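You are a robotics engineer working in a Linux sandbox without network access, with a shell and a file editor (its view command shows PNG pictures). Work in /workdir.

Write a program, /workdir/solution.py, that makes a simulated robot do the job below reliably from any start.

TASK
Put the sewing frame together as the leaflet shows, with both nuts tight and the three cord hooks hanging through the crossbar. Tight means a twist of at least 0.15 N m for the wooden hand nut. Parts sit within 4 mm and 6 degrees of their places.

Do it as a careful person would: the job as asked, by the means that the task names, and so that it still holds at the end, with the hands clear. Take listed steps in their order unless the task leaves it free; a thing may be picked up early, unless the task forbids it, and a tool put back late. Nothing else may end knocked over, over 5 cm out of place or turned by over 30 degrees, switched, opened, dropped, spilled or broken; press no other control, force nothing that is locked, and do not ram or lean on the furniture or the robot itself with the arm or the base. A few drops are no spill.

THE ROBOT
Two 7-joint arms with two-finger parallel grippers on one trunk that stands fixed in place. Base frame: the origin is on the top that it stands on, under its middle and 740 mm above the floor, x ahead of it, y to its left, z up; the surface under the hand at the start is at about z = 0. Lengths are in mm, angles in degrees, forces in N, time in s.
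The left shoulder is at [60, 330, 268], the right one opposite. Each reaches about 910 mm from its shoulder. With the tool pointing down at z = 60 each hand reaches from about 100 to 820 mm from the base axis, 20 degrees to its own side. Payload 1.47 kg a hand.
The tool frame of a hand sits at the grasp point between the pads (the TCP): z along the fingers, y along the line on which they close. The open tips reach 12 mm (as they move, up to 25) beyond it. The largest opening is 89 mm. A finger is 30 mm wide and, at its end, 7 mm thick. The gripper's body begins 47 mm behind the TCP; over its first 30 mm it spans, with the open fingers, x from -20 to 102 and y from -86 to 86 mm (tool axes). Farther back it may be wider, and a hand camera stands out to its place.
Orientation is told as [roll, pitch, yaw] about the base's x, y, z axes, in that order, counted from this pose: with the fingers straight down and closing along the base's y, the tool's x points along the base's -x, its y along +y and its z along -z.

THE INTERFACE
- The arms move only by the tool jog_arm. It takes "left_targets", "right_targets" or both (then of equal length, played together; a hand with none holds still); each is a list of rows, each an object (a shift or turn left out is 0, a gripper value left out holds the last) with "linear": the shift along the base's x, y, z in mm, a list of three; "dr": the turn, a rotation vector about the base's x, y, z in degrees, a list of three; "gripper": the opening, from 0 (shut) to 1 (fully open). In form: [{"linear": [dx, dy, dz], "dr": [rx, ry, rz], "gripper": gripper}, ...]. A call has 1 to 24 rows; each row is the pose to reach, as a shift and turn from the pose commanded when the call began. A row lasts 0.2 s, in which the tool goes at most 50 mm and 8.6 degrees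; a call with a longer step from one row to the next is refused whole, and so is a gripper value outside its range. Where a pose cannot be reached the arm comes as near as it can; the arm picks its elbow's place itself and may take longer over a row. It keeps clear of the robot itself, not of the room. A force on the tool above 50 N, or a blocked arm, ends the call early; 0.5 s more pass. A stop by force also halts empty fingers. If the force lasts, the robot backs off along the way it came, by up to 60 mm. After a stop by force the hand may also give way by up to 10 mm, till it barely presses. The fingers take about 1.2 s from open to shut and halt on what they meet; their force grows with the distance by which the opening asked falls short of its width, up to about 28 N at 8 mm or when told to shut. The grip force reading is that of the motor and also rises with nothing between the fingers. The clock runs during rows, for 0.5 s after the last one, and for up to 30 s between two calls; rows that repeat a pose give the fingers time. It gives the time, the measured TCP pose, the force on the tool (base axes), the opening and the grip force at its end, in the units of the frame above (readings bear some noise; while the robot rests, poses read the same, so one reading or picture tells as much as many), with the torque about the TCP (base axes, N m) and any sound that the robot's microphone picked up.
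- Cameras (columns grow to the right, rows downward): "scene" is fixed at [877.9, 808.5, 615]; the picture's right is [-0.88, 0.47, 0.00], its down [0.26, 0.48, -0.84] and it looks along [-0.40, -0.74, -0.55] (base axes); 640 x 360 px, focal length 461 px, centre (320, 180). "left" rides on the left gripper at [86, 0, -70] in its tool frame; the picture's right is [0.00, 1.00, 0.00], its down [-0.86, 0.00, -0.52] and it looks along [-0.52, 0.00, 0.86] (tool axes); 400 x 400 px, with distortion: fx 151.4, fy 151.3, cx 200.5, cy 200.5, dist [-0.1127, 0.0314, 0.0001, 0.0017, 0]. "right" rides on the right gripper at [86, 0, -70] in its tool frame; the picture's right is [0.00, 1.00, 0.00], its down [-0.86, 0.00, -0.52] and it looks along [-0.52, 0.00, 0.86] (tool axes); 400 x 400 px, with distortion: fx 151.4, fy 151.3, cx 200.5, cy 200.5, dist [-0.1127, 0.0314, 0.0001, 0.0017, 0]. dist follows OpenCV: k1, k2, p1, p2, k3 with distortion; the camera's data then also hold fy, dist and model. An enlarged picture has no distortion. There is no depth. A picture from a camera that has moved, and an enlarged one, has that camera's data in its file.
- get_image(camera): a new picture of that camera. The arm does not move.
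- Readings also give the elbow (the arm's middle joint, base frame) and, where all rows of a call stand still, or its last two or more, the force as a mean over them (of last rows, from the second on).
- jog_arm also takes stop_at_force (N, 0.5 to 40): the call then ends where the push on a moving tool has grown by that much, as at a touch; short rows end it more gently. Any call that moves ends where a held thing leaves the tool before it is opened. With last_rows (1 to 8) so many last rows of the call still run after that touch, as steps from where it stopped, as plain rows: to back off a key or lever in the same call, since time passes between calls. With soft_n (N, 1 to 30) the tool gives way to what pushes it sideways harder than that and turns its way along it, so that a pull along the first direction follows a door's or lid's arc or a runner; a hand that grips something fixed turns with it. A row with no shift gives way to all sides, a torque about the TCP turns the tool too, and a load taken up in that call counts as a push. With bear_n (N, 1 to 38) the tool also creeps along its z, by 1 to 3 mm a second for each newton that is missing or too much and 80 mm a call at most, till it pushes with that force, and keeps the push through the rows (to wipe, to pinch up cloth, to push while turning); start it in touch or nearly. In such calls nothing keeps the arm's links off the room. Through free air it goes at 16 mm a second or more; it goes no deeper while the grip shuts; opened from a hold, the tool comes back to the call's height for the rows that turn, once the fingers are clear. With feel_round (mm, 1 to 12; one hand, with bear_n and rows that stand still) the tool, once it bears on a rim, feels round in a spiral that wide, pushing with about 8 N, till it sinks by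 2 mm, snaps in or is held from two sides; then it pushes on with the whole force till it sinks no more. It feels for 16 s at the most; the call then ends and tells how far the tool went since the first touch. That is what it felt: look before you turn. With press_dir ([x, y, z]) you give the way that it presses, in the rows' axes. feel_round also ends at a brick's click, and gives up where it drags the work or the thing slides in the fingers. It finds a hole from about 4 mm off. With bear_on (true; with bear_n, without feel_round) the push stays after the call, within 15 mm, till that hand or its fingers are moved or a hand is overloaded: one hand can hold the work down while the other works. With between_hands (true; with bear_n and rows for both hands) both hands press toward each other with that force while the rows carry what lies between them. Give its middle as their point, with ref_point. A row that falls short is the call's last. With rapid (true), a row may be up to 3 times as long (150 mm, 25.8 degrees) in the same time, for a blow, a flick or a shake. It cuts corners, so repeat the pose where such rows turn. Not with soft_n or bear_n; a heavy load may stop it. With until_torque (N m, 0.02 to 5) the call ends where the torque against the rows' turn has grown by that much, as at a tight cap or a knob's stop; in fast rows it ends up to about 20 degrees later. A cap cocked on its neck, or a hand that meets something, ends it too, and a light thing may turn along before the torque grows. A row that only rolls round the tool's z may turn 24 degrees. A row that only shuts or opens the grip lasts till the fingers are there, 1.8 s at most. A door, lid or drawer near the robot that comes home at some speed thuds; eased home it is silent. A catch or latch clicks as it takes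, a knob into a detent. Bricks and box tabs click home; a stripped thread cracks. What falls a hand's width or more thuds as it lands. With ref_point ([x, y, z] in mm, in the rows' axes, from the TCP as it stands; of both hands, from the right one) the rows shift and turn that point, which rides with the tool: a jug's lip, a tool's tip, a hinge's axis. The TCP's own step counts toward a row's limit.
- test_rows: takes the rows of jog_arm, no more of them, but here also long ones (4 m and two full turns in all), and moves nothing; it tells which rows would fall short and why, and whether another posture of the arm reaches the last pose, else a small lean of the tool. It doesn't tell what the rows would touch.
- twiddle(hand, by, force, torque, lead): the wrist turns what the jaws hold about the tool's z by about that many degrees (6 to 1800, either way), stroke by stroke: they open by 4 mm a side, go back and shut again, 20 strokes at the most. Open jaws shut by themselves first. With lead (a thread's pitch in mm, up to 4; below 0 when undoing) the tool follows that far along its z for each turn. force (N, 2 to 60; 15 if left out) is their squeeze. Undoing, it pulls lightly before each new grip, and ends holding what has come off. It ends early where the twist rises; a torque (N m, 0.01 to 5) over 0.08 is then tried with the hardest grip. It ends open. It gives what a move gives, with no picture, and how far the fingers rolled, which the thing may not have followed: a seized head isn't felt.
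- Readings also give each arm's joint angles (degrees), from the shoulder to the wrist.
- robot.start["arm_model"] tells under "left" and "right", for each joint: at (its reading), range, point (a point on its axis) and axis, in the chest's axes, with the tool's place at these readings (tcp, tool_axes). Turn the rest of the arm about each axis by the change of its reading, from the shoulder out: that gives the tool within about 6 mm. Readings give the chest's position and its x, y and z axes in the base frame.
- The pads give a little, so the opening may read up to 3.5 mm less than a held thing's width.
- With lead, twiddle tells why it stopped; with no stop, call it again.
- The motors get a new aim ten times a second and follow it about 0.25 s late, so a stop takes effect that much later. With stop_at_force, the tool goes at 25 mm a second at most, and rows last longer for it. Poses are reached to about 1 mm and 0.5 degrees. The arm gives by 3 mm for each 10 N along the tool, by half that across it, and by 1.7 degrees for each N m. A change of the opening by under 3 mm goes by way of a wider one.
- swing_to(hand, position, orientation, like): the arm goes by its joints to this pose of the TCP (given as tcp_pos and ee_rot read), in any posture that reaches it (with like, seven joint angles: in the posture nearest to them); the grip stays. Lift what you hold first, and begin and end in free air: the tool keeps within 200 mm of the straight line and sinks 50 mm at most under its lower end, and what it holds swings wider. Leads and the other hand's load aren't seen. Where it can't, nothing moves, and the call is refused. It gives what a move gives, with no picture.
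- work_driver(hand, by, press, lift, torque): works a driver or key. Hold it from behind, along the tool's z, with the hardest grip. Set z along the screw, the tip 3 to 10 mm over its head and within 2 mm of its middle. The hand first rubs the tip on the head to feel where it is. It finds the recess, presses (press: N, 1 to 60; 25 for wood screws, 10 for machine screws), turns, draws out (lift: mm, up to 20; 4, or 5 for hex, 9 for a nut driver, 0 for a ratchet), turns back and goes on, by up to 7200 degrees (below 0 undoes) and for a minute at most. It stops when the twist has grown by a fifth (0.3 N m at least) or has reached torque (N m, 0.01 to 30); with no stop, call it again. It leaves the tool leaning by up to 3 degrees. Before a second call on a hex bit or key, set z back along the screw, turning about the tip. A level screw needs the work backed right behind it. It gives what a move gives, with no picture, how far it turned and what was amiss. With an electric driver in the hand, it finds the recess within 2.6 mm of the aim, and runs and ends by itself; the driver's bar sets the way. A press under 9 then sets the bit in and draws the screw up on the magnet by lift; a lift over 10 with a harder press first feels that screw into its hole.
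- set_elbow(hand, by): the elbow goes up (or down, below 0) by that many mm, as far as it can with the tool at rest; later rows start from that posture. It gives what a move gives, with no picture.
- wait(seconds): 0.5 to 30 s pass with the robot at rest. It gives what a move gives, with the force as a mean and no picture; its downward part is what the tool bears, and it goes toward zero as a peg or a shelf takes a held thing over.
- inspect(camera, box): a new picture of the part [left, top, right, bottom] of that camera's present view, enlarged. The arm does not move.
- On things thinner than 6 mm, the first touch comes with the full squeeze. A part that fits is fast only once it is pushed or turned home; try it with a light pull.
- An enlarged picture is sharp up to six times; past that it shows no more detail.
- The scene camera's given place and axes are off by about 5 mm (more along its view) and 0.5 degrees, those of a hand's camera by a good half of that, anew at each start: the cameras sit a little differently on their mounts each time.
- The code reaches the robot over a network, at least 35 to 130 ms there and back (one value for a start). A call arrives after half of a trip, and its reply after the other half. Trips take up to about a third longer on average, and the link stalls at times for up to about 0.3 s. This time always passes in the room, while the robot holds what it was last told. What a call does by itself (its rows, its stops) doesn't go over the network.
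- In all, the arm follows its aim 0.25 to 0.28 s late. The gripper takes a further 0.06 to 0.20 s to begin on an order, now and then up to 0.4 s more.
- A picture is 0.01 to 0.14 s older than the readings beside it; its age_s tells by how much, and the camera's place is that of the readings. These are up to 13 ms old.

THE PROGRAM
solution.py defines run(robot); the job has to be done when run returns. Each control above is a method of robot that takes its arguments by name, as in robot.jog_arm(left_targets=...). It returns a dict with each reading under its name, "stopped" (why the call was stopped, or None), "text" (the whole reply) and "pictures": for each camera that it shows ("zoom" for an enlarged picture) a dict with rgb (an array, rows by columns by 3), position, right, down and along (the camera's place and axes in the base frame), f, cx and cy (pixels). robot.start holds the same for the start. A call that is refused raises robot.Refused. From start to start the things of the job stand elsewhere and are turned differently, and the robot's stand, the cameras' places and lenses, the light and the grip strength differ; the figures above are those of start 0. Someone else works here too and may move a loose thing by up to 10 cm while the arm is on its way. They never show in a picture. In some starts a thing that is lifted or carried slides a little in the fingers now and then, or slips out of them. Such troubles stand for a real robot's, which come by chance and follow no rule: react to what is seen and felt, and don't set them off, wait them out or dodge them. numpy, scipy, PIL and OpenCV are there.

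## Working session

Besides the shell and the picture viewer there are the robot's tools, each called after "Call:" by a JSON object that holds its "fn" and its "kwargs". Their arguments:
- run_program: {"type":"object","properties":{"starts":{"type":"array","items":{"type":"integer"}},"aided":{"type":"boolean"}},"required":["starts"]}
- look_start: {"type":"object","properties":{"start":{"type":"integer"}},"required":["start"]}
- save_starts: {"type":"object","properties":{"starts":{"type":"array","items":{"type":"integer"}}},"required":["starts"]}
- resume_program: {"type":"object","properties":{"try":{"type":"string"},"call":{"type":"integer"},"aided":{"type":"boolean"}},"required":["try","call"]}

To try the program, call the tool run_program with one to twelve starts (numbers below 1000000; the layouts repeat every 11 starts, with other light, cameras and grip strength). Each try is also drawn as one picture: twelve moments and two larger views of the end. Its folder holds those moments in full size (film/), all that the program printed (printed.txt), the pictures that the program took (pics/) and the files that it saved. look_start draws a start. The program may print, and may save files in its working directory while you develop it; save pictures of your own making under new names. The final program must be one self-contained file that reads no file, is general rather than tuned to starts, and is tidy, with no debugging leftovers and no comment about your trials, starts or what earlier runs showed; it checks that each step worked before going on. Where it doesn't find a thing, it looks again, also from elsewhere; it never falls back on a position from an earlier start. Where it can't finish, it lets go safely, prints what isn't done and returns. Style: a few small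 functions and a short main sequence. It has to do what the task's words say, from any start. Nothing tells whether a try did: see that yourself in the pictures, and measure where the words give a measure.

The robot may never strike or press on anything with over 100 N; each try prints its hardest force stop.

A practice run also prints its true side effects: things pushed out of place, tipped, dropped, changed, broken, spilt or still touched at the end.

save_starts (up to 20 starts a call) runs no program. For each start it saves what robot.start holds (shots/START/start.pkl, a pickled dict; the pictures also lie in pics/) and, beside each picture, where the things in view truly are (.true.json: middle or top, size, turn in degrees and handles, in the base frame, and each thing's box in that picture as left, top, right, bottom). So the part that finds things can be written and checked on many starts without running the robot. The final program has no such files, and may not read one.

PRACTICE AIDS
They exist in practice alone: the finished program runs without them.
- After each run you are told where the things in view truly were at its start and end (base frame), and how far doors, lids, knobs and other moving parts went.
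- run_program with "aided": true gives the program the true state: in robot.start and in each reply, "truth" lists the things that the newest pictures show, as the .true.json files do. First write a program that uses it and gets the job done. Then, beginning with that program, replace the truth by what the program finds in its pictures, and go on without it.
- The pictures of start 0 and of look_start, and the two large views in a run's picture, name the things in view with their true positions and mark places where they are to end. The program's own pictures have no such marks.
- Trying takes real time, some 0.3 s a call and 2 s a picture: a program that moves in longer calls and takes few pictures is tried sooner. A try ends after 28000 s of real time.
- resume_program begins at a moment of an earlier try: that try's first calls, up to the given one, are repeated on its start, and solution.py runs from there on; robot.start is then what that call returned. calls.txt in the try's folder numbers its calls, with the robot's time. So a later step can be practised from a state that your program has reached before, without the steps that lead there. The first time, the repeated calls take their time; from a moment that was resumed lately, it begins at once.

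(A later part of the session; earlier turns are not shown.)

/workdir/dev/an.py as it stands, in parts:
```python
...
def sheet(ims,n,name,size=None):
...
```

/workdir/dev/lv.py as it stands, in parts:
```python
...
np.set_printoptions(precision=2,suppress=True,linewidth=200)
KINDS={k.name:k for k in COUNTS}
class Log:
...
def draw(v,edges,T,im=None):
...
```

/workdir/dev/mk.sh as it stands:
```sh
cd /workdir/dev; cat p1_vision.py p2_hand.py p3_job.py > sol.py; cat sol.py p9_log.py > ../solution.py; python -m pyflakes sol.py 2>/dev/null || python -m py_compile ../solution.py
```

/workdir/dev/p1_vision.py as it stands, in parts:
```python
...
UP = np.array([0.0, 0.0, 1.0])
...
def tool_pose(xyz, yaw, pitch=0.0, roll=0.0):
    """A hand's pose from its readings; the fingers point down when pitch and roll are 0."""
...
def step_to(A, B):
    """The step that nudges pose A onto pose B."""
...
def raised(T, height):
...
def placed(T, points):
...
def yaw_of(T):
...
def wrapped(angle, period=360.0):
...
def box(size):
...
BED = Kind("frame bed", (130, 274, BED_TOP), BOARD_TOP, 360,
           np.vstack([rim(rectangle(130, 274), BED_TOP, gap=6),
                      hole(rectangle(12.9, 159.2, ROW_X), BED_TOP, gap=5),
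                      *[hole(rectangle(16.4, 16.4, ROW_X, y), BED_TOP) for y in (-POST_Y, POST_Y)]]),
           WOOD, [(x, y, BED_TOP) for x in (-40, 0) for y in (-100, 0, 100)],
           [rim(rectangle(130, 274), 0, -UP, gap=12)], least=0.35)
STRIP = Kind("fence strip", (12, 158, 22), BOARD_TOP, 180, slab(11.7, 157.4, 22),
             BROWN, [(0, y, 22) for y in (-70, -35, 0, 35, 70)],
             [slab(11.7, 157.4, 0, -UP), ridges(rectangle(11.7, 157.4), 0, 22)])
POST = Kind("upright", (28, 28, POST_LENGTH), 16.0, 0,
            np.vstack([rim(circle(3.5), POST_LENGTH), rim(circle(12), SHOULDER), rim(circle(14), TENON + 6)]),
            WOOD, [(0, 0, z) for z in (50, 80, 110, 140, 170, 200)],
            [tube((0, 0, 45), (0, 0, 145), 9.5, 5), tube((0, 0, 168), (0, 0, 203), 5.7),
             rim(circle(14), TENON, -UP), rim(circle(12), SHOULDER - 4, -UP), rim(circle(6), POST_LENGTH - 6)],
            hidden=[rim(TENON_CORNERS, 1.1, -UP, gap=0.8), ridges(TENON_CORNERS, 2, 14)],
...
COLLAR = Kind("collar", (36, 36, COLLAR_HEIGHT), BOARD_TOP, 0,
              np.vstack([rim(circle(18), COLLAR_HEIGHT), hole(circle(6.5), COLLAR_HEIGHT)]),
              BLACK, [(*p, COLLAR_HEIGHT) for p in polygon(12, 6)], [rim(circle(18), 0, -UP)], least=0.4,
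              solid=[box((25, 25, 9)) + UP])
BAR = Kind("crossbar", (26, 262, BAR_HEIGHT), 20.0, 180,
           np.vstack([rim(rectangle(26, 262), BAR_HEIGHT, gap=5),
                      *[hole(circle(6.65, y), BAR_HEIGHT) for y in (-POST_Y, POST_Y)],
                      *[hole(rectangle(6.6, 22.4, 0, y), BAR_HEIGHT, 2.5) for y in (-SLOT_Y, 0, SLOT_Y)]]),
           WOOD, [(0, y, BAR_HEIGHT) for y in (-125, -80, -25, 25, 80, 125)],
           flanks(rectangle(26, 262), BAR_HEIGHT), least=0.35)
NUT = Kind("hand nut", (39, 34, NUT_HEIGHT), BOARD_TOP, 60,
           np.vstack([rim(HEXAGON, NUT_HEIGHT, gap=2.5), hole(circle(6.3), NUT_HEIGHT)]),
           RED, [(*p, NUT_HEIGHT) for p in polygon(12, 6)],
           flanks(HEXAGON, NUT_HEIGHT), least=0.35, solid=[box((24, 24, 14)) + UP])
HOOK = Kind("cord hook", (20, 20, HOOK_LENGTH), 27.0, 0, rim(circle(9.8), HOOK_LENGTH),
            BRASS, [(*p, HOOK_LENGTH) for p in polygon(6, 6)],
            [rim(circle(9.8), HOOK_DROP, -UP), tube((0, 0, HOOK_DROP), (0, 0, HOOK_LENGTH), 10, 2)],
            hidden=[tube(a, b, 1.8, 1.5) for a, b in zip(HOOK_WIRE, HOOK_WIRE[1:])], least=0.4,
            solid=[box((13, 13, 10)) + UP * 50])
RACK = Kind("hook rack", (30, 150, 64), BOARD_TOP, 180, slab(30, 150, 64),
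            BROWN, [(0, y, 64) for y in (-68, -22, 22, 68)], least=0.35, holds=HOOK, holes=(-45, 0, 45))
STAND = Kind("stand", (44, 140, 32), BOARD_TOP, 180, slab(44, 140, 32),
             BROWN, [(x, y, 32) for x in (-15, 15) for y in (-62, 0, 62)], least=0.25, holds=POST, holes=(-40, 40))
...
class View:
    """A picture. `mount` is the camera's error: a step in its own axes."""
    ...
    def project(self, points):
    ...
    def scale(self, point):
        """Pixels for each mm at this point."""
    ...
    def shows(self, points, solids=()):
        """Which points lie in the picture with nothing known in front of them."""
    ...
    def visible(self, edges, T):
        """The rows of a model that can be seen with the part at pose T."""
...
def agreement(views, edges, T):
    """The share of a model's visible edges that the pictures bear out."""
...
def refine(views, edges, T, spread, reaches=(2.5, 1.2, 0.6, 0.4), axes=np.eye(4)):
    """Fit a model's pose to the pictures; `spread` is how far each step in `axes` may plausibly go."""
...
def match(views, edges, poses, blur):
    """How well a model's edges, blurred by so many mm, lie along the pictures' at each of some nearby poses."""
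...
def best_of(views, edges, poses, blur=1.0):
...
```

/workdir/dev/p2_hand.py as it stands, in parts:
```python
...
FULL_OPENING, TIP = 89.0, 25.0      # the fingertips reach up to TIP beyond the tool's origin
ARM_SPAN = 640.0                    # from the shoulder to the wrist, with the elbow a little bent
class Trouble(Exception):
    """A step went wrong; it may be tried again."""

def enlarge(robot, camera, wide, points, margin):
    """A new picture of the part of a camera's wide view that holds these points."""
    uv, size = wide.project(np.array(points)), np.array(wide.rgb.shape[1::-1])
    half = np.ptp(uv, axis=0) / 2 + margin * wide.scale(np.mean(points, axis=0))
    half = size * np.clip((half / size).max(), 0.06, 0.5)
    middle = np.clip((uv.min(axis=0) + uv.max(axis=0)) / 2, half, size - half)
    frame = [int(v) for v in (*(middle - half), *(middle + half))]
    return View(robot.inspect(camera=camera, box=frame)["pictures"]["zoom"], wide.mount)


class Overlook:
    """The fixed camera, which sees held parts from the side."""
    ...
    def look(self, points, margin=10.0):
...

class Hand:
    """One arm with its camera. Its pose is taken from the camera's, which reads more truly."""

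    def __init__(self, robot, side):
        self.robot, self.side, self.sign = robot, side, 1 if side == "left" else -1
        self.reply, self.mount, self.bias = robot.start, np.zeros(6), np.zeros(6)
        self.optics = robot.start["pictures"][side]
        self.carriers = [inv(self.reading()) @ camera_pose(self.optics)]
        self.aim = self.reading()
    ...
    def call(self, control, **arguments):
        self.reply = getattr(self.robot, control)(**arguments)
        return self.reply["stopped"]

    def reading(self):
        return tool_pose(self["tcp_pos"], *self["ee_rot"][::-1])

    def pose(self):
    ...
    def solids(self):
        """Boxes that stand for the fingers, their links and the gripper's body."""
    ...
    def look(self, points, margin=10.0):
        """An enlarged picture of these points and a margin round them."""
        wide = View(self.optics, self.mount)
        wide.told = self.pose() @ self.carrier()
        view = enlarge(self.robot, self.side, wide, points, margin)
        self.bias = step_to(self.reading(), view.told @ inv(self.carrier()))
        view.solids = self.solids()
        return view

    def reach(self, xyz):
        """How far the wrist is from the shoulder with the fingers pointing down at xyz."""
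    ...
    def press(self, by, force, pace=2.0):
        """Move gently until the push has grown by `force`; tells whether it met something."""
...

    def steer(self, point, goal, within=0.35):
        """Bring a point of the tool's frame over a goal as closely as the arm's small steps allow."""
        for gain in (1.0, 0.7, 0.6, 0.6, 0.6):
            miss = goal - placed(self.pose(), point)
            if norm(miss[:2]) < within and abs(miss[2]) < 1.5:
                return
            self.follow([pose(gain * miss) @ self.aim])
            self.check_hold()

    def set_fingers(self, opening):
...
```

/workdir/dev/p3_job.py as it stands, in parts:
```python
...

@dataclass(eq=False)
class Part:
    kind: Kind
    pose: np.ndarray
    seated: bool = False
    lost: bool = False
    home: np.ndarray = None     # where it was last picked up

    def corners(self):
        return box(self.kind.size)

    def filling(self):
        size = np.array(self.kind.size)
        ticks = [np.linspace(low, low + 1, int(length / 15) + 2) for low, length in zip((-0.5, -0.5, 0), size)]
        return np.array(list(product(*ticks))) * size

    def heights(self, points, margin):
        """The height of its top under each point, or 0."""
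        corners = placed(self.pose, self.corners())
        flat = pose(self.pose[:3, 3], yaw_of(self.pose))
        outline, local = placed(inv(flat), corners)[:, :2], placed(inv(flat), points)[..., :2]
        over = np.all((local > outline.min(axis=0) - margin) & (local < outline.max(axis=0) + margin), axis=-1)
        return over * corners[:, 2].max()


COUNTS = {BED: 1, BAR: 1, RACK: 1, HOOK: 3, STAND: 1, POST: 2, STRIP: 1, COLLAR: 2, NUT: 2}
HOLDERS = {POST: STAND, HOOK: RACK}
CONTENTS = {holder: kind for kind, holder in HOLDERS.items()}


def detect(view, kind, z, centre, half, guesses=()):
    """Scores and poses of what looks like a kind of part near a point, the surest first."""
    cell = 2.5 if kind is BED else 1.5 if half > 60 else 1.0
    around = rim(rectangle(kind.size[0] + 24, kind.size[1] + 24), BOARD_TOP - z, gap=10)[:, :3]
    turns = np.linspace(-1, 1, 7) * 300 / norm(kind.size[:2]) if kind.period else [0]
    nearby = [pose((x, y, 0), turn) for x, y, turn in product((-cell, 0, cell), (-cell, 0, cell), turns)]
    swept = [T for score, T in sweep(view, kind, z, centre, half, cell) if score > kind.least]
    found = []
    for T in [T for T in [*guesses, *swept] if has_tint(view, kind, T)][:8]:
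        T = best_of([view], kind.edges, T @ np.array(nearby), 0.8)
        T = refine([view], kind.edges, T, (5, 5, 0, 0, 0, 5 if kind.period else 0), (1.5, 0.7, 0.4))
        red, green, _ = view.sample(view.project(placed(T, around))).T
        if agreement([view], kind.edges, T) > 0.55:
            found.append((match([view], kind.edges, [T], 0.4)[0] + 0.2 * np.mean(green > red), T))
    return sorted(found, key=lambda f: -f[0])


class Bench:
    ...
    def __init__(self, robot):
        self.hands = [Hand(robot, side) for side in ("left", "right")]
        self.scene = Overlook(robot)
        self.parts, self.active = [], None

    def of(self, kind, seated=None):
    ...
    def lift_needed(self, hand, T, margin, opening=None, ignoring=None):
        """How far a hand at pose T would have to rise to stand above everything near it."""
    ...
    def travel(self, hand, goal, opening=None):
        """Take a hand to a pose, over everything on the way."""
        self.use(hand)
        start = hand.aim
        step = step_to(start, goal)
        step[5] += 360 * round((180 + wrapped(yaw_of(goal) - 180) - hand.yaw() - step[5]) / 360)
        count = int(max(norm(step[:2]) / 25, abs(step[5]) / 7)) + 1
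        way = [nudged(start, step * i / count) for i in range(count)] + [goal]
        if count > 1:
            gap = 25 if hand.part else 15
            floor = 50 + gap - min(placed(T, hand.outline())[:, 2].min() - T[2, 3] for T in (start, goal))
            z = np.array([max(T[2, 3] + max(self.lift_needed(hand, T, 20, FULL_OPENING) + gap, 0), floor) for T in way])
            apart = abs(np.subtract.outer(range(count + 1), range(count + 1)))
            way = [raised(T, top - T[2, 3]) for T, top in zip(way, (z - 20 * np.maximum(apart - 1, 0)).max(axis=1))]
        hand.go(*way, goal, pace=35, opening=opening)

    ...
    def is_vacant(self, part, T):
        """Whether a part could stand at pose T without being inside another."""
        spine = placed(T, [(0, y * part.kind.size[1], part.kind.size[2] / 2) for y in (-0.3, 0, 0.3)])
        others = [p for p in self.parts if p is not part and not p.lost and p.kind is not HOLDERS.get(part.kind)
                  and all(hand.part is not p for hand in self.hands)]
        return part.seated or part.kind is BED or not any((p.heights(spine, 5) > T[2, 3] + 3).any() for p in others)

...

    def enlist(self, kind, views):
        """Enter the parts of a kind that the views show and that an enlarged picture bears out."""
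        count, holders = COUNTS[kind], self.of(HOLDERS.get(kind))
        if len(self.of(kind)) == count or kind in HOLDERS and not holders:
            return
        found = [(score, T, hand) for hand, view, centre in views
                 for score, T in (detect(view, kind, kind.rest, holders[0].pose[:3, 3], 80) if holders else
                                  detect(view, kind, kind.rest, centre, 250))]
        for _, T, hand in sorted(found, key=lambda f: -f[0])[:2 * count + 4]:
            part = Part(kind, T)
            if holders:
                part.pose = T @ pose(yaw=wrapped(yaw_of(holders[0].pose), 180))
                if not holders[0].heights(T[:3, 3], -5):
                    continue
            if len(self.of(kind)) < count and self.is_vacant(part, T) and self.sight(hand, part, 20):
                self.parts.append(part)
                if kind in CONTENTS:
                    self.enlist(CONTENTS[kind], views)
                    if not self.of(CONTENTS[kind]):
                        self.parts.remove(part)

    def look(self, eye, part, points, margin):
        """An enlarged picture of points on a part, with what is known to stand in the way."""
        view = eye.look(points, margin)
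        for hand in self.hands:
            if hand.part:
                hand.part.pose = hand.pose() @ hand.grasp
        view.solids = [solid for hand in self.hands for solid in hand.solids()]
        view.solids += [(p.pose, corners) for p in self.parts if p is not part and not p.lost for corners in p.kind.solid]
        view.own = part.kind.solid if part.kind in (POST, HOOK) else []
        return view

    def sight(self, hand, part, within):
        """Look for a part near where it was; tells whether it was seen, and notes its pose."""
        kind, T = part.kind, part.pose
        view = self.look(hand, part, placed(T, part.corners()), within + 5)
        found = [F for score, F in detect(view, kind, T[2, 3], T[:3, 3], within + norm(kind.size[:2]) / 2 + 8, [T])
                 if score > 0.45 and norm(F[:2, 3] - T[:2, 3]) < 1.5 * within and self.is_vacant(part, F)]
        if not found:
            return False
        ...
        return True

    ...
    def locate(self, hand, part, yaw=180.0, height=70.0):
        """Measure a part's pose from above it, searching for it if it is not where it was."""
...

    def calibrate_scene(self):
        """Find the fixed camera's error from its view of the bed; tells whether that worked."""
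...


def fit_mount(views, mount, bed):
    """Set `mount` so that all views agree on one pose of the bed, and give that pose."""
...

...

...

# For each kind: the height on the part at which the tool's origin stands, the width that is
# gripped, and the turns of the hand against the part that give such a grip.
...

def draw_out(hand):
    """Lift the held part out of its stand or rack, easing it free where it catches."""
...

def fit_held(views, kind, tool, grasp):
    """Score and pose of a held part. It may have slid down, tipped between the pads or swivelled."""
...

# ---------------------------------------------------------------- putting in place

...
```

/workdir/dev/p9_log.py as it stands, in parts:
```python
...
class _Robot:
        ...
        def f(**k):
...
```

```bash
cd /workdir/dev && python - <<'E'
s=open('p2_hand.py').read()
a=s.index('def enlarge('); b=s.index('class Hand:')
s=s[:a]+s[b:]
s=s.replace('''        self.reply = getattr(self.robot, control)(**arguments)
        return self.reply["stopped"]
''','''        try:
            self.reply = getattr(self.robot, control)(**arguments)
        except self.robot.Refused as refusal:
            raise Trouble(f"the robot refused: {refusal}") from refusal
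        return self.reply["stopped"]
''')
s=s.replace('''        view = enlarge(self.robot, self.side, wide, points, margin)
''','''        uv, size = wide.project(np.array(points)), len(wide.rgb)
        half = np.ptp(uv, axis=0).max() / 2 + margin * wide.scale(np.mean(points, axis=0))
        half = np.clip(half, 0.06 * size, size / 2)
        middle = np.clip((uv.min(axis=0) + uv.max(axis=0)) / 2, half, size - half)
        frame = [int(v) for v in (*(middle - half), *(middle + half))]
        view = View(self.robot.inspect(camera=self.side, box=frame)["pictures"]["zoom"], self.mount)
''')
s=s.replace('''    def steer(self, point, goal, within=0.35):''','''    def steer(self, point, goal, within):''')
open('p2_hand.py','w').write(s)

s=open('p3_job.py').read()
def rep(a,b,cnt=1):
    global s
    assert s.count(a)>=1,a
    s=s.replace(a,b)
def cut(a,b,new):
    global s
    i=s.index(a); j=s.index(b,i) if b else len(s); s=s[:i]+new+s[j:]
cut('COUNTS = {','def detect(','''COUNTS = {BED: 1, BAR: 1, RACK: 1, STAND: 1, STRIP: 1, COLLAR: 2, NUT: 2}


''')
rep('''        if agreement([view], kind.edges, T) > 0.55:
            found.append((match([view], kind.edges, [T], 0.4)[0] + 0.2 * np.mean(green > red), T))
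''','''        unseen = 1 - view.shows(placed(T, kind.top[:, :3])).mean()
        if agreement([view], kind.edges, T) > 0.55:
            found.append((match([view], kind.edges, [T], 0.4)[0] + 0.2 * np.mean(green > red) - 0.25 * unseen, T))
''')
rep('''        self.scene = Overlook(robot)
''','')
rep('gap = 25 if hand.part else 15','gap = 35 if hand.part else 15')
rep('p.kind is not HOLDERS.get(part.kind)','p.kind.holds is not part.kind')
cut('    def enlist(','    def look(self, eye','''    def enlist(self, kind, views):
        """Enter the parts of a kind that the views show and that enlarged pictures bear out."""
        count = COUNTS[kind]
        if len(self.of(kind)) == count:
            return
        found = [(*f, hand) for hand, view, centre in views for f in detect(view, kind, kind.rest, centre, 250)]
        for _, T, hand in sorted(found, key=lambda f: -f[0])[:2 * count + 4]:
            part = Part(kind, T)
            if len(self.of(kind)) < count and self.is_vacant(part, T) and self.sight(hand, part, 20):
                base = pose(part.pose[:3, 3], wrapped(yaw_of(part.pose), 180))
                contents = [Part(kind.holds, base @ pose((0, y, kind.holds.rest - kind.rest))) for y in kind.holes]
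                if sum(self.sight(hand, content, 10) for content in contents) >= len(contents) / 2:
                    self.parts += [part, *contents]

''')
cut('    def look(self, eye','    def sight(','''    def look(self, hand, part, points, margin):
        """An enlarged picture of points on a part, with what is known to stand in the way."""
        view = hand.look(points, margin)
        for holder in self.hands:
            if holder.part:
                holder.part.pose = holder.pose() @ holder.grasp
        view.solids = [solid for each in self.hands for solid in each.solids()]
        view.solids += [(p.pose, corners) for p in self.parts if p is not part and not p.lost for corners in p.kind.solid]
        view.own = part.kind.solid if part.kind.hidden else []
        return view

''')
cut('    def calibrate_scene(','def fit_mount','\n')
cut('# For each kind: the height','def draw_out','''@dataclass
class Grip:
    height: float           # of the tool's origin over the part's underside
    width: float
    turns: tuple            # of the hand against the part
    shifts: tuple = (0,)    # along the part, where its middle is crowded


GRIPS = {STRIP: Grip(36, 12, (90, 270), (0, -25, 25, -48, 48)), POST: Grip(190, 12, (191, 169, 214, 146)),
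         COLLAR: Grip(26.5, 36, (180, 150, 210, 120, 240, 90, 270)), BAR: Grip(25, 26, (90, 270), (0, -25, 25)),
         NUT: Grip(28, 34, (0, 60, 120, 180, 240, 300)), HOOK: Grip(76, 20, (101, 259))}


def choose_hand(bench, part, goal):
    """The hand nearer to a part, unless only the other can also reach its place."""
    def strain(hand):
        fetch = hand.reach(placed(part.pose, UP * (part.kind.size[2] + 70)))
        return 20 * max(max(fetch, hand.reach((*goal[:2, 3], 300))) - ARM_SPAN, 0) + fetch + hand.reach(goal[:3, 3]) / 2
    return min(bench.hands, key=strain)


def ranked_grips(bench, hand, part):
    """Poses of the hand against a part and openings to come down with, those with the most room first."""
    grip = GRIPS[part.kind]

    def cost(choice):
        on_part, opening = choice
        T = part.pose @ on_part
        crowding = sum(bench.lift_needed(hand, T, margin, opening, part) > 0 for margin in (1, 3, 6, 10, 16))
        twist = abs(wrapped(yaw_of(T) - 180 - 5 * hand.sign))
        return 100 * crowding + twist + 10 * max(twist - 125, 0) + 3 * abs(on_part[1, 3]) - 15 * opening
    return sorted([(tool_pose((0, shift, grip.height), turn), grip.width + spare)
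                   for shift, turn, spare in product(grip.shifts, grip.turns, (18, 10))], key=cost)


def close_on(hand, part, T, width):
    """Feel the way to pose T and shut the fingers on a part of this width; tells whether it is held."""
    opening = hand["width"]
    if hand.press(T[:3, 3] - hand.pose()[:3, 3], 6, 4):
        return False
    hand.steer((0, 0, 0), T[:3, 3], 0.6)
    hand.set_fingers(0)
    if abs(hand["width"] - width) > 3.5:
        hand.set_fingers(opening)
        return False
    hand.part, hand.hold_width = part, hand["width"]
    hand.grasp = inv(hand.pose()) @ part.pose
    hand.grasp[1, 3] = (inv(T) @ part.pose)[1, 3]
    return True


def pick(bench, hand, part):
    """Grip a part from above, with another grip if the first one fails."""
    failures = 0
    for _ in range(5):
        bench.locate(hand, part, 180 if part.lost else yaw_of(part.pose @ ranked_grips(bench, hand, part)[0][0]))
        on_part, opening = ranked_grips(bench, hand, part)[failures]
        before, T = part.pose, part.pose @ on_part
        clear = max(placed(before, part.corners())[:, 2].max() + TIP + 4 - T[2, 3], 5)
        bench.travel(hand, raised(T, clear), opening)
        if bench.sight(hand, part, 10) and norm(step_to(before, part.pose)) < 4:
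            if close_on(hand, part, part.pose @ on_part, GRIPS[part.kind].width):
                part.home = part.pose
                return draw_out(hand)
            failures += 1
            hand.shift(UP * 50)
    part.lost = True
    raise Trouble(f"the {part.kind.name} could not be gripped")


''')
cut('def fit_held(','# ---------------------------------------------------------------- putting in place','''def fit_held(views, kind, tool, grasp, slides):
    """The pose of a held part. It may have slid along the fingers, tipped between the pads or swivelled."""
    edges, pads = np.vstack([kind.edges, *kind.hidden]), tool @ pose((0, 0, 18))
    held = inv(pads) @ tool @ grasp
    degree = np.degrees(1 / norm(placed(held, box(kind.size)), axis=1).max())       # moves the far end by 1 mm
    leans = product(np.arange(-12, 12.1, 0.75), (-1.5, 0, 1.5)) if kind.hidden else [(0, 0)]
    poses = [pads @ pose(pitch=a * degree, roll=b * degree) @ pose((x, 0, z)) @ held
             for (a, b), x, z in product(leans, (-1.5, 0, 1.5), slides)]
    fits = []
    for T in (tool @ grasp, best_of(views, edges, poses, 0.7)):
        slid = abs((inv(tool) @ T)[2, 3] - grasp[2, 3]) > 1.5
        spread = (1, 0.5, float(slid), 0.15, 1.7 * degree if kind.hidden else 0.3, 0.3 if kind.period else 0)
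        T = refine(views, edges, T, spread, (1.2, 0.7, 0.4), tool)
        fits.append((match(views, edges, [T], 0.4)[0] - 0.05 * slid, T))
    return max(fits, key=lambda fit: fit[0])[1]


def swivelled(views, kind, T):
    """Pose T, turned about the part's axis if its tenon or wire plainly shows a turn."""
    turns, edges = np.arange(-24, 24.1, 1.0), np.vstack(kind.hidden)
    scores = match(views, edges, [T @ pose(yaw=turn) for turn in turns], 0.4)
    return T @ pose(yaw=turns[np.argmax(scores - 0.06 * (turns != 0))])


def measure_grasp(bench, hand, slides):
    """See how the held part sits in the fingers."""
    part, T = hand.part, hand.pose() @ hand.grasp
    views = [bench.look(hand, part, placed(T, points), 18) for points in part.kind.details or [part.corners()]]
    part.pose = fit_held(views, part.kind, hand.pose(), hand.grasp, slides)
    if part.kind.hidden:
        part.pose = swivelled(views, part.kind, part.pose)
    hand.grasp = inv(hand.pose()) @ part.pose


''')
open('p3_job.py','w').write(s)
s=open('lv.py').read().replace('KINDS={k.name:k for k in COUNTS}','KINDS={k.name:k for k in [*COUNTS,POST,HOOK]}'); open('lv.py','w').write(s)
E
sh mk.sh; cat > tfit.py <<'E'
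from lv import *
from multiprocessing import Pool
def one(d):
    run,s=int(d.split('/')[-1][:3]),int(d.split('start')[1])
    L=Log(run,s); out=[]
    for tag,k,T,vs in L.fits:
        if tag!='grasp': continue
        K=KINDS[k]; views=[v for v in map(L.view,vs) if v.side!='scene']; v=views[0]
        if not v.truth: continue
        tool,g=v.tool,v.held[1].copy()
        c=placed(tool@g,UP*K.size[2]/2)
        t=[x for x in v.truth if x['name'].endswith(k)]
        if not t: continue
        t=min(t,key=lambda x:norm(np.array(x['centre'])-c)); tc=np.array(t['centre'])
        if norm(tc-c)>45: continue
        first=abs(g[1,3])<1e-9
        if K in (POST,STRIP):
            if abs(tc[2]-c[2])>2.5: g=inv(tool)@pose(UP*(tc[2]-c[2]))@tool@g
            slides=[0]
        else: slides=np.arange(-8,10.1,1)
        F=fit_held(views,K,tool,g,slides); y0=yaw_of(F); gain=0
        if K.hidden:
            F2=swivelled(views,K,F); e=np.vstack(K.hidden); sc=match(views,e,[F@pose(yaw=a) for a in range(-24,25)],.4); gain=(sc.max()-sc[24],sc.argmax()-24); F=F2
        e=tc-placed(F,UP*K.size[2]/2); ey=wrapped(t['yaw']-90-yaw_of(F),180)
        out.append((k,run,s,vs[0],first,e,ey,step_to(T,F),match(views,np.vstack([K.edges,*K.hidden]),[F],.4)[0],gain,wrapped(t['yaw']-90-y0,180)))
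    return out
with Pool(2) as p: R=sum(p.map(one,sorted(glob.glob('/workdir/runs/01[45]_*'))),[])
pickle.dump(R,open('/tmp/tfit.pkl','wb'))
for k in sorted({r[0] for r in R}):
    rows=[r for r in R if r[0]==k]; E=np.array([r[5] for r in rows]); print(k,len(rows),'mean',E.mean(0),'sd',E.std(0),'minscore',min(r[8] for r in rows).round(2))
    for r in rows:
        if abs(r[5]).max()>2 or (k in('upright','cord hook') and abs(r[6])>2) or abs(r[7][:3]).max()>1.2: print('    ',*r[1:5],'err',r[5].round(1),round(r[6],1),'vs old',r[7].round(1),round(r[8],2),np.round(r[9],2))
E
time python tfit.py
```

```text
collar 50 mean [ 0.58 -0.02  0.54] sd [0.89 0.79 0.66] minscore 0.34
     14 0 63 True err [ 2.2 -0.8  1.5] 7.2 vs old [ 0.   0.   0.  -0.  -0.2 -0. ] 0.74 0
     14 0 72 False err [2.1 0.7 1.1] -0.0 vs old [-0.9  0.  -1.  -0.   0.2 -0. ] 0.7 0
     14 2 78 False err [2.4 0.7 2.4] 1.9 vs old [-0.7  0.  -1.  -0.   0.  -0. ] 0.59 0
     14 3 77 True err [ 1.7 -0.5  2. ] -9.0 vs old [-0.9 -0.1 -1.  -0.   0.4  0. ] 0.72 0
     15 2 63 True err [0.5 1.1 0.7] 15.0 vs old [  1.4  -0.2   1.8  -0.1 -22.   -0. ] 0.61 0
     15 2 66 False err [-0.5  0.6  1.8] 14.1 vs old [-0.5  0.1 -2.2  0.1 21.6 -0. ] 0.34 0
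cord hook 66 mean [0.18 0.82 0.27] sd [0.72 1.12 0.62] minscore 0.64
     14 0 101 False err [1.2 1.5 0.1] 0.5 vs old [-1.6  9.1  4.4  4.1  1.4 -0.1] 0.7 [  0. -24.]
     14 0 108 False err [0.  2.5 0.5] -0.6 vs old [ 1.6  5.8  2.7  2.6 -1.5  0.1] 0.75 [  0. -24.]
     14 0 115 False err [2.  0.9 0. ] 0.2 vs old [-1.5  5.3  2.4  2.4  1.4 -0. ] 0.7 [  0. -24.]
     14 1 101 False err [-0.6  1.8  0.2] -3.0 vs old [ 0.4  7.6  3.4  3.6 -0.2  0. ] 0.79 [  0. -24.]
     14 1 106 True err [ 0.1  0.9 -0.2] -0.1 vs old [-1.6 -0.   0.  -0.   1.4 -1.2] 0.64 [0. 1.]
     14 1 108 False err [ 0.1  1.9 -0.2] -1.5 vs old [ 0.3 11.1  4.8  5.4 -0.2 -0. ] 0.73 [  0. -24.]
     14 1 115 False err [-0.7  1.1 -0.4] -0.9 vs old [ 0.2 12.   4.8  6.3 -0.1 -0. ] 0.69 [  0. -24.]
     14 10 105 True err [-1.   0.4  0.1] 0.0 vs old [-0.1 -1.5 -1.  -0.6  0.1 -2.1] 0.72 [0. 0.]
     14 10 107 False err [ 0.1  0.6 -0.2] -2.3 vs old [ 0.1  7.9  3.7  3.5 -0.1  0. ] 0.73 [  0. -24.]
     14 10 114 False err [-0.5  0.4 -0.5] -1.1 vs old [ 0.1 11.3  5.2  5.1 -0.1  0. ] 0.71 [  0. -24.]
     14 10 121 False err [0.1 3.  1.5] -0.3 vs old [-1.5  4.8  2.1  2.3  1.4 -0.1] 0.8 [  0. -24.]
     14 3 108 False err [-0.4  0.4  0. ] -0.6 vs old [ 0.   7.3  3.5  3.4  0.  -0. ] 0.68 [  0. -24.]
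     14 3 115 False err [0.3 2.4 1.4] -7.5 vs old [-1.5  4.6  1.7  2.8  1.4 -0.1] 0.68 [  0. -24.]
     14 3 122 False err [0.3 1.7 0.2] -0.7 vs old [-1.5  2.8  2.1  0.8  1.4 -0.1] 0.71 [  0. -24.]
     14 5 103 False err [1.  2.4 0.4] 0.6 vs old [-0.3  9.2  4.   4.5  0.1  0. ] 0.8 [  0. -24.]
     14 5 108 True err [0.6 2.1 1.6] -0.1 vs old [-0.  -0.5 -1.   0.6  0.   0.5] 0.73 [0. 1.]
     14 5 110 False err [-0.1  3.4  0.5] -0.4 vs old [-0.1  7.6  3.5  3.5  0.1  0. ] 0.84 [  0. -24.]
     14 5 117 False err [ 0.7  0.9 -0.4] 0.6 vs old [-0.2  9.7  4.4  4.6  0.1  0. ] 0.66 [  0. -24.]
     14 7 108 False err [-0.8  3.   0.7] 0.5 vs old [ 1.2  9.2  3.1  5.6 -1.3  0.1] 0.8 [  0. -24.]
     14 7 115 False err [-1.2  1.7  0.3] -1.4 vs old [ 1.4  9.7  4.5  4.5 -1.5  0.1] 0.79 [  0. -24.]
     14 7 120 True err [ 0.   0.4 -0.5] -9.2 vs old [-0.1  0.1  0.   0.   0.  12.8] 0.67 [  0.02 -11.  ]
     14 7 122 False err [-0.3  2.   0.8] 3.7 vs old [-0.9  3.5  1.5  1.9  0.5 -0. ] 0.69 [  0. -24.]
     14 8 105 False err [1.9 2.6 0.3] 1.5 vs old [-1.8  7.2  3.2  3.6  1.6 -0.1] 0.68 [  0. -24.]
     14 8 112 False err [1.5 2.5 0.1] 0.6 vs old [-1.7  7.9  3.6  3.9  1.5 -0.1] 0.65 [  0. -24.]
     14 8 119 False err [1.4 2.4 0.2] 0.9 vs old [-1.5  6.2  2.9  2.9  1.5 -0.1] 0.72 [  0. -24.]
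     14 9 101 False err [-0.3  2.8  0.8] 1.5 vs old [-0.2  8.9  3.7  4.4  0.1  0. ] 0.85 [  0. -24.]
     14 9 106 True err [-0.3  0.2 -0.5] -12.9 vs old [-0.1  0.1 -0.   0.1  0.  -0.9] 0.69 [0.01 2.  ]
     14 9 108 False err [0.5 1.8 0.2] -12.4 vs old [-1.4  6.1  2.8  2.9  1.4 -0.1] 0.79 [  0. -24.]
     14 9 115 False err [-1.2 -0.  -0.7] 3.2 vs old [-0.8 12.4  4.5  6.9  0.4 -0. ] 0.66 [  0. -24.]
     15 19 92 True err [ 1.4 -0.1  0.1] -0.1 vs old [ 0.3  2.1  0.5  1.8 -0.3  3.7] 0.74 [ 0.01 -3.  ]
crossbar 24 mean [ 0.01 -0.1   0.14] sd [0.57 0.69 0.58] minscore 0.58
fence strip 45 mean [-0.23  0.37  0.32] sd [0.63 1.3  0.85] minscore 0.52
     14 10 34 False err [-0.4 -2.6  0.1] -0.2 vs old [-0.1  2.8  0.2  3.   0.   0. ] 0.57 0
     14 2 38 False err [ 0.1 -0.5 -0.2] -0.1 vs old [ 0.3  4.4 21.   5.1  0.   0. ] 0.69 0
     14 4 34 False err [-1.  -1.9  0.1] 0.1 vs old [-0.2  3.9  1.8  5.9 -0.   0.2] 0.77 0
     14 4 36 False err [-1.4  1.8  0. ] 0.3 vs old [ 0.1 -0.3  3.2 -1.5  0.   0. ] 0.66 0
     14 4 39 False err [-0.3  1.3  2.4] -0.2 vs old [-0.2 -0.2 -1.3 -9.5 -0.1  0.2] 0.53 0
     14 4 41 False err [-1.4  3.3  2.3] 0.2 vs old [ 0.  -0.9 -0.1 -3.8 -0.  -0. ] 0.52 0
     14 4 43 False err [-1.3  4.9  2.2] 0.1 vs old [ 0.  -1.3  0.1 -0.3 -0.  -0. ] 0.67 0
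     14 4 46 False err [-1.1  2.2  1.9] 0.3 vs old [ 0.1  1.9 -0.3 -0.9 -0.  -0.1] 0.55 0
     14 4 48 False err [-1.5  2.1  0.3] 0.2 vs old [ 0.2  0.4  2.1 -2.7 -0.  -0.1] 0.7 0
     14 4 50 False err [-0.3  2.   2.4] -0.0 vs old [-0.   1.3 -0.2 -0.4  0.   0.1] 0.68 0
     15 13 35 False err [-0.5 -0.8 -1.9] -0.5 vs old [-0.2 -0.1  2.3  0.1  0.  -0.1] 0.58 0
hand nut 46 mean [ 0.75 -0.3   0.66] sd [0.79 0.62 0.58] minscore 0.7
     14 0 94 False err [ 2.4 -1.   1.5] 0.1 vs old [-1.1  0.  -0.9 -0.   0.5  0. ] 0.77 0
     14 2 91 True err [2.  0.2 0.3] -0.1 vs old [ 0.7 -0.   0.5  0.  -1.7  0. ] 0.77 0
     14 2 93 False err [1.6 0.6 0.1] -0.2 vs old [ 1.4 -0.   1.  -0.  -0.4 -0. ] 0.75 0
     14 3 92 True err [ 1.  -0.3  1.2] 0.4 vs old [-1.7  0.  -1.5 -0.   0.7  0. ] 0.74 0
     14 5 89 False err [2.1 0.3 1.7] -0.3 vs old [-1.2  0.  -1.  -0.   1.7 -0. ] 0.73 0
     14 9 87 False err [-0.1 -0.3 -0.4] -0.1 vs old [ 2.1  0.   1.6 -0.  -2.6  0. ] 0.74 0
upright 73 mean [-0.04 -0.17 -0.2 ] sd [0.78 0.74 0.68] minscore 0.44
     14 1 41 True err [-0.4 -0.6  0.4] -0.1 vs old [-0.5  0.1 -1.8  0.   0.2  0.8] 0.68 [ 0.06 -2.  ]
     14 1 52 True err [-0.7 -0.3 -0.2] -0.1 vs old [-0.3  0.1 -1.5  0.   0.1  0.6] 0.73 [ 0.02 -2.  ]
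     14 10 43 True err [-0.6 -1.3  0.2] -0.3 vs old [-0.4 -0.1 -1.7 -0.   0.   0.5] 0.69 [0. 0.]
     14 10 46 False err [-1.6 -0.7 -1.7] -0.3 vs old [ 1.   0.6  1.5  0.3 -0.4 -0. ] 0.62 [  0. -24.]
     14 10 54 True err [ 0.1 -0.5 -0.1] -0.4 vs old [-1.7  0.2 -1.5  0.   0.2  1.1] 0.67 [ 0.03 -2.  ]
     14 3 48 False err [ 0.6 -0.4  0.2] 1.2 vs old [-1.3  0.3  0.   0.1  0.5 -0. ] 0.55 [  0. -24.]
     14 3 59 False err [ 0.7 -1.1  0.1] 2.1 vs old [-1.3  0.2 -0.7 -0.1 -0.8  0. ] 0.48 [0. 0.]
     14 3 62 False err [-0.4 -0.8 -0.7] 1.3 vs old [-2.8 -0.3  0.  -0.3  0.9 -0. ] 0.44 [  0. -24.]
     14 5 54 True err [-0.   1.5 -0.2] 0.3 vs old [-1.4  0.4 -4.9 -0.1 -0.3 -0.2] 0.65 [ 0.03 -2.  ]
     14 5 57 False err [-0.2  1.1  0. ] 1.3 vs old [-3.5  0.7  1.7  0.3  1.6 -0. ] 0.48 [  0. -24.]
     14 7 46 True err [-1.1  0.1  0.3] -0.3 vs old [-0.5  0.1 -2.1 -0.  -0.1  1.5] 0.66 [ 0.06 -3.  ]
     14 7 49 False err [ 0.7 -0.6 -2.1] 1.6 vs old [-2.1  0.1 -0.2  0.   0.6  0. ] 0.54 [  0. -24.]
     14 7 57 True err [-0.6 -0.5 -0.3] -0.6 vs old [-0.5  0.2 -1.7  0.  -0.1 -0.8] 0.62 [ 0.02 -2.  ]
     14 8 41 True err [ 0.8  0.5 -0.1] 0.2 vs old [-0.4  0.1 -1.7  0.1  0.1  1. ] 0.6 [0. 0.]
     14 8 52 True err [0.4 1.  0.1] -0.2 vs old [-0.4 -0.  -1.5 -0.1  0.1  1. ] 0.59 [0. 0.]
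     14 9 52 True err [-0.5 -0.4  0.4] -0.3 vs old [-0.5  0.  -1.6 -0.2 -0.1  0.6] 0.72 [ 0.03 -2.  ]
     15 12 48 True err [-0.3 -1.   0. ] 1.0 vs old [ -3.1   0.5 -11.6  -0.1   0.2  -0.3] 0.56 [0. 0.]
     15 12 60 False err [ 0.4 -0.7  1.6] 3.1 vs old [-0.5  0.2 -1.5  0.1 -0.3 -2.1] 0.56 [0.12 5.  ]
     15 13 47 True err [ 0.8 -0.6 -0. ] -0.2 vs old [ 0.7 -0.1  2.2 -0.   0.   0.8] 0.61 [ 0.01 -1.  ]
     15 14 39 True err [0.4 0.8 0.5] -0.1 vs old [-0.2 -0.  -1.3 -0.1 -0.5  1.4] 0.6 [0. 0.]
     15 18 54 True err [ 1.2 -0.2  0.2] 0.3 vs old [-0.8  0.2 -2.2  0.  -0.2  0.3] 0.65 [ 0.01 -2.  ]
     15 18 62 True err [ 0.6 -0.4  0.4] 0.6 vs old [-0.6  0.1 -2.   0.1  0.3  0. ] 0.69 [ 0.01 -1.  ]
     15 2 47 False err [ 1.4  0.6 -0.9] 4.2 vs old [ 0.6  0.1 -0.  -0.1 -1.1 -3.1] 0.65 [0. 0.]
     15 4 42 True err [-0.6 -0.7  0. ] 0.1 vs old [-2.6  0.7 -4.1 -0.1 -0.2 -2.3] 0.62 [ 0.01 -2.  ]
     15 4 46 False err [-1.6 -0.5  0. ] -0.6 vs old [-2.9  1.  -4.1  0.1  0.4  0.7] 0.56 [ 0.03 -2.  ]
     15 4 50 False err [-0.8 -0.7  0. ] 0.3 vs old [-2.8  0.9 -3.5  0.   0.2 -7.4] 0.59 [0. 0.]
     15 4 54 False err [-1.3 -0.7  0. ] 1.1 vs old [-3.1  1.5 -3.9  0.1  0.7 -8.5] 0.59 [ 0.15 -7.  ]
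     15 4 58 False err [-1.  -0.7  0.1] 2.3 vs old [ -3.    1.7  -3.7   0.2   0.7 -11.4] 0.58 [  0.2 -10. ]
     15 4 62 False err [-1.2 -0.7  0.1] 2.2 vs old [-2.5  1.5 -3.1  0.2  0.4 -1.2] 0.58 [  0.23 -11.  ]
     15 4 66 False err [-1.2 -0.9  0.1] 1.4 vs old [ -3.6   1.6  -3.6   0.2   0.7 -10.7] 0.57 [ 0. -1.]
     15 4 70 False err [-0.5 -0.8  0.1] 3.3 vs old [ -2.4   1.6  -3.    0.1   0.2 -11.1] 0.59 [  0.24 -12.  ]
     15 4 74 False err [-1.4 -0.8  0.1] 1.3 vs old [ -2.9   1.9  -3.3   0.3   0.6 -10.1] 0.58 [ 0.2 -9. ]
     15 4 78 False err [-0.4 -0.5  0.1] 1.4 vs old [-2.4  1.5 -3.9  0.2  0.4 -3.4] 0.55 [  0.24 -10.  ]
     15 4 82 False err [-1.1 -0.3  0.1] 1.3 vs old [-2.9  1.4 -4.2  0.2  0.5  1.2] 0.59 [ 0.11 -4.  ]
     15 4 86 False err [-0.5 -0.4  0.1] 2.4 vs old [-3.7  1.5 -3.9  0.2  0.7 -4.4] 0.58 [ 0. -1.]
     15 6 42 True err [-0.9  0.2 -0.5] 0.0 vs old [-0.3  0.  -1.5  0.   0.2  1.1] 0.62 [0. 0.]
     15 6 50 True err [-0.7  0.7  0.1] 0.1 vs old [-0.2  0.  -1.3 -0.   0.   1.1] 0.65 [ 0. -1.]
real	0m32.006s
user	0m59.552s
sys	0m1.974s
```

```bash
cd /workdir/dev && cat > tfit2.py <<'E'
from lv import *
from multiprocessing import Pool
def one(d):
    run,s=int(d.split('/')[-1][:3]),int(d.split('start')[1])
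    L=Log(run,s); out=[]; rng=np.random.default_rng(s)
    for tag,k,T,vs in L.fits:
        if tag!='grasp': continue
        K=KINDS[k]; views=[v for v in map(L.view,vs) if v.side!='scene']; v=views[0]
        tool,g=v.tool,v.held[1].copy()
        if abs(g[1,3])>1e-9 or (run==14 and K is HOOK) or (run,s)==(15,12) and K is POST: continue
        slides=[0] if K in(POST,STRIP) else np.arange(-8,10.1,1)
        F=fit_held(views,K,tool,g,slides); g0=inv(tool)@F
        for _ in range(3):
            dz=rng.uniform(-1.5,1.5) if K in(POST,STRIP) else rng.uniform(-8,6); dx=rng.uniform(-1,1)
            pit={POST:rng.uniform(-2.5,2.5),HOOK:rng.uniform(-10,10)}.get(K,0); sw=rng.uniform(-15,15) if K.hidden else 0
            pads=pose((0,0,18)); g1=pads@pose(pitch=pit)@pose((dx,0,dz))@inv(pads)@g0@pose(yaw=sw)
            F1=fit_held(views,K,tool,g1,slides)
            if K.hidden: F1=swivelled(views,K,F1)
            out.append((k,run,s,vs[0],np.array([dx,dz,pit,sw]),step_to(F,F1)))
    return out
with Pool(2) as p: R=sum(p.map(one,sorted(glob.glob('/workdir/runs/01[45]_*'))),[])
for k in sorted({r[0] for r in R}):
    rows=[r for r in R if r[0]==k]; E=np.array([r[5] for r in rows]); print(k,len(rows),'sd',E.std(0),'max',abs(E).max(0))
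    for r in [r for r in rows if abs(r[5][:2]).max()>(.9 if k in('upright','fence strip') else 1.6) or abs(r[5][2])>2.5 or abs(r[5][5])>3.5][:14]: print('    ',*r[1:4],'pert',r[4].round(1),'err',r[5].round(1))
E
time python tfit2.py
```

```text
collar 93 sd [0.75 0.04 0.75 0.   0.45 0.  ] max [2.49 0.19 2.21 0.02 1.67 0.01]
     14 0 63 pert [-0.5  3.   0.   0. ] err [-2.5 -0.  -2.   0.   1.5  0. ]
     14 2 67 pert [-0.1  1.8  0.   0. ] err [-1.8  0.1 -1.8 -0.   1.7  0. ]
     14 3 77 pert [0.1 2.5 0.  0. ] err [-1.8  0.1 -1.5 -0.   1.2  0. ]
     14 8 63 pert [ 0.  -1.7  0.   0. ] err [ 1.6  0.1  1.7 -0.  -1.  -0. ]
     14 9 70 pert [-0.6  3.2  0.   0. ] err [-2.3 -0.2 -2.2 -0.   1.3 -0. ]
     14 9 70 pert [0.2 0.6 0.  0. ] err [-1.7 -0.1 -1.6  0.   0.9 -0. ]
     15 12 68 pert [ 0.9 -1.4  0.   0. ] err [ 1.6  0.1  1.5 -0.  -1.1 -0. ]
     15 17 59 pert [-0.  2.  0.  0.] err [-1.9 -0.  -2.   0.   0.8 -0. ]
     15 2 63 pert [-0.1  1.8  0.   0. ] err [-1.9  0.  -1.8  0.   1.7  0. ]
cord hook 54 sd [0.32 1.15 0.84 1.07 0.28 7.15] max [ 1.49  4.32  3.04  3.66  1.18 15.04]
     15 12 99 pert [0.9 4.3 7.8 5.8] err [-0.2 -1.1 -0.4 -0.7  0.1  5.8]
     15 12 99 pert [-0.6 -7.  -8.5  5.6] err [ 0.   0.3 -0.3  0.7 -0.2  5.6]
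     15 12 99 pert [ 0.4 -3.7  7.4  5.9] err [-0.1 -0.2 -0.7  0.7 -0.2  5.9]
     15 12 111 pert [ -0.4   2.9  -6.2 -14.8] err [ -1.   -4.3  -1.8  -2.4   0.1 -14.8]
     15 12 111 pert [ 0.5 -7.  -8.9  6.6] err [-0.2 -0.5 -0.4 -0.2  0.1  6.6]
     15 12 111 pert [ 0.4  2.9 -0.3  5.8] err [-0.5 -2.2 -1.9 -0.5  0.2  5.8]
     15 13 98 pert [-0.4  2.8 -2.8 -0.6] err [-0.3 -1.4 -2.7  0.2 -0.  -0.6]
     15 13 98 pert [-0.1  4.5  0.7 -7.2] err [-0.   0.2  0.2 -0.1  0.2 -7.2]
     15 13 104 pert [-0.2  0.2 -9.1  7.3] err [-0.3 -1.3 -1.  -0.4  0.1  7.3]
     15 13 104 pert [-0.4  2.9 -7.6 -2.4] err [-1.5 -2.6 -3.  -0.   1.2 -2.2]
     15 13 115 pert [ -0.8  -4.2  -8.2 -13.9] err [ -0.5  -2.6  -1.8  -1.1   0.2 -13.9]
     15 13 115 pert [ 0.5 -6.4 -8.1  4.1] err [-0.1 -0.3 -0.7  0.2 -0.1  4.1]
     15 14 92 pert [ -0.8  -4.4   2.7 -11.5] err [ -0.7  -3.   -1.5  -1.7   0.2 -11.5]
     15 14 92 pert [ 0.9 -6.6 -8.5  5.6] err [-0.1 -0.5 -0.3 -0.3  0.   5.6]
crossbar 45 sd [0.02 0.2  0.49 0.1  0.   0.02] max [0.08 1.18 2.42 0.48 0.   0.03]
fence strip 63 sd [0.06 0.43 0.88 0.42 0.   0.06] max [0.19 1.05 1.47 0.91 0.01 0.24]
     15 17 32 pert [-1.   0.7  0.   0. ] err [-0.1 -1.1 -0.7 -0.  -0.   0. ]
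hand nut 87 sd [0.77 0.03 0.72 0.   0.42 0.11] max [2.38 0.1  2.67 0.02 1.47 0.58]
     14 1 85 pert [-0.6  2.8  0.   0. ] err [-2.1 -0.  -1.8  0.   1.2  0. ]
     14 1 92 pert [-0.6  1.7  0.   0. ] err [-2.2  0.  -1.7  0.   1.4 -0. ]
     14 1 92 pert [ 0.5 -2.7  0.   0. ] err [ 2.2 -0.   2.7  0.   0.  -0.1]
     14 3 99 pert [-0.3  1.5  0.   0. ] err [-1.8  0.  -1.5 -0.   1.2  0. ]
     14 3 99 pert [0.  1.4 0.  0. ] err [-1.7  0.1 -1.4 -0.   1.   0. ]
     14 3 99 pert [-0.7 -1.1  0.   0. ] err [-1.6  0.  -1.3  0.   0.   0. ]
     14 7 99 pert [ 0.8 -7.5  0.   0. ] err [ 1.7 -0.   1.5 -0.   0.1 -0. ]
     14 9 85 pert [0.4 2.5 0.  0. ] err [-1.6 -0.1 -1.5  0.   0.4  0. ]
     15 13 86 pert [0.5 2.2 0.  0. ] err [-2.4 -0.  -2.2  0.   1.4  0. ]
     15 19 80 pert [-0.6  2.   0.   0. ] err [-2.3 -0.  -2.   0.   1.5  0. ]
upright 102 sd [0.3  0.11 0.8  0.11 0.36 1.4 ] max [0.99 0.45 1.54 0.54 1.37 5.11]
     14 5 43 pert [ 0.4 -0.  -2.2 -6.9] err [ 0.   0.1  0.   0.  -0.  -3.9]
     14 7 57 pert [-0.6 -1.5  1.  -3.9] err [ 0.3 -0.1  1.4  0.   0.2 -3.9]
     14 9 41 pert [ 0.7 -1.5  2.4 -5.5] err [ 1.  -0.1  1.5 -0.1 -0.9 -2.5]
     15 11 43 pert [-0.4  0.5 -1.8  5.1] err [-0.1 -0.1 -0.5  0.  -0.1  5.1]
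     15 17 47 pert [-0.3 -0.9  1.8 14.7] err [ 1.  -0.2  0.9 -0.2 -1.2 -2.3]
     15 18 54 pert [-1.   0.9  2.1 -3.7] err [ 0.2  0.1 -0.8 -0.1 -0.7 -3.7]
real	0m57.994s
user	1m27.340s
sys	0m6.967s
```

```bash
cd /workdir/dev && python - <<'E'
from lv import *
ims=[]
for run,s in [(15,12),(15,13),(15,17),(14,7),(14,9)]:
    L=Log(run,s)
    fs=[f for f in L.fits if f[0]=='grasp' and f[1]=='cord hook' and abs(L.L['views'][f[3][0]]['held'][1][1,3])<1e-9]
    for t,k,T,vs in fs[-2:]:
        v=L.view(vs[0]); F=fit_held([v],HOOK,v.tool,v.held[1],np.arange(-8,10.1,1))
        e=np.vstack(HOOK.hidden); print(run,s,len(v.visible(e,F)),match([v],e,[F@pose(yaw=a) for a in range(-24,25,4)],.4))
        im=draw(v,np.vstack([HOOK.edges,*HOOK.hidden]),F); ims.append(im)
sheet(ims,5,'a',400)
E
```

```text
15 12 71 [0.64 0.69 0.71 0.74 0.79 0.81 0.81 0.79 0.72 0.65 0.62 0.57 0.51]
15 12 71 [0.65 0.68 0.69 0.71 0.77 0.79 0.8  0.78 0.72 0.67 0.64 0.6  0.55]
15 13 70 [0.63 0.63 0.63 0.65 0.69 0.72 0.73 0.72 0.67 0.6  0.54 0.49 0.42]
15 13 70 [0.63 0.67 0.69 0.71 0.74 0.78 0.79 0.76 0.7  0.63 0.57 0.54 0.49]
15 17 71 [0.64 0.65 0.67 0.7  0.73 0.77 0.78 0.75 0.69 0.65 0.61 0.54 0.49]
15 17 71 [0.61 0.63 0.62 0.63 0.67 0.73 0.74 0.71 0.67 0.63 0.6  0.56 0.49]
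14 7 70 [0.46 0.49 0.54 0.62 0.69 0.73 0.74 0.71 0.65 0.6  0.58 0.55 0.52]
14 7 70 [0.62 0.69 0.73 0.76 0.75 0.75 0.74 0.73 0.68 0.66 0.63 0.59 0.55]
14 9 72 [0.7  0.72 0.71 0.7  0.68 0.7  0.74 0.74 0.7  0.66 0.63 0.58 0.52]
14 9 72 [0.62 0.65 0.7  0.75 0.8  0.83 0.84 0.83 0.79 0.75 0.69 0.65 0.62]
```

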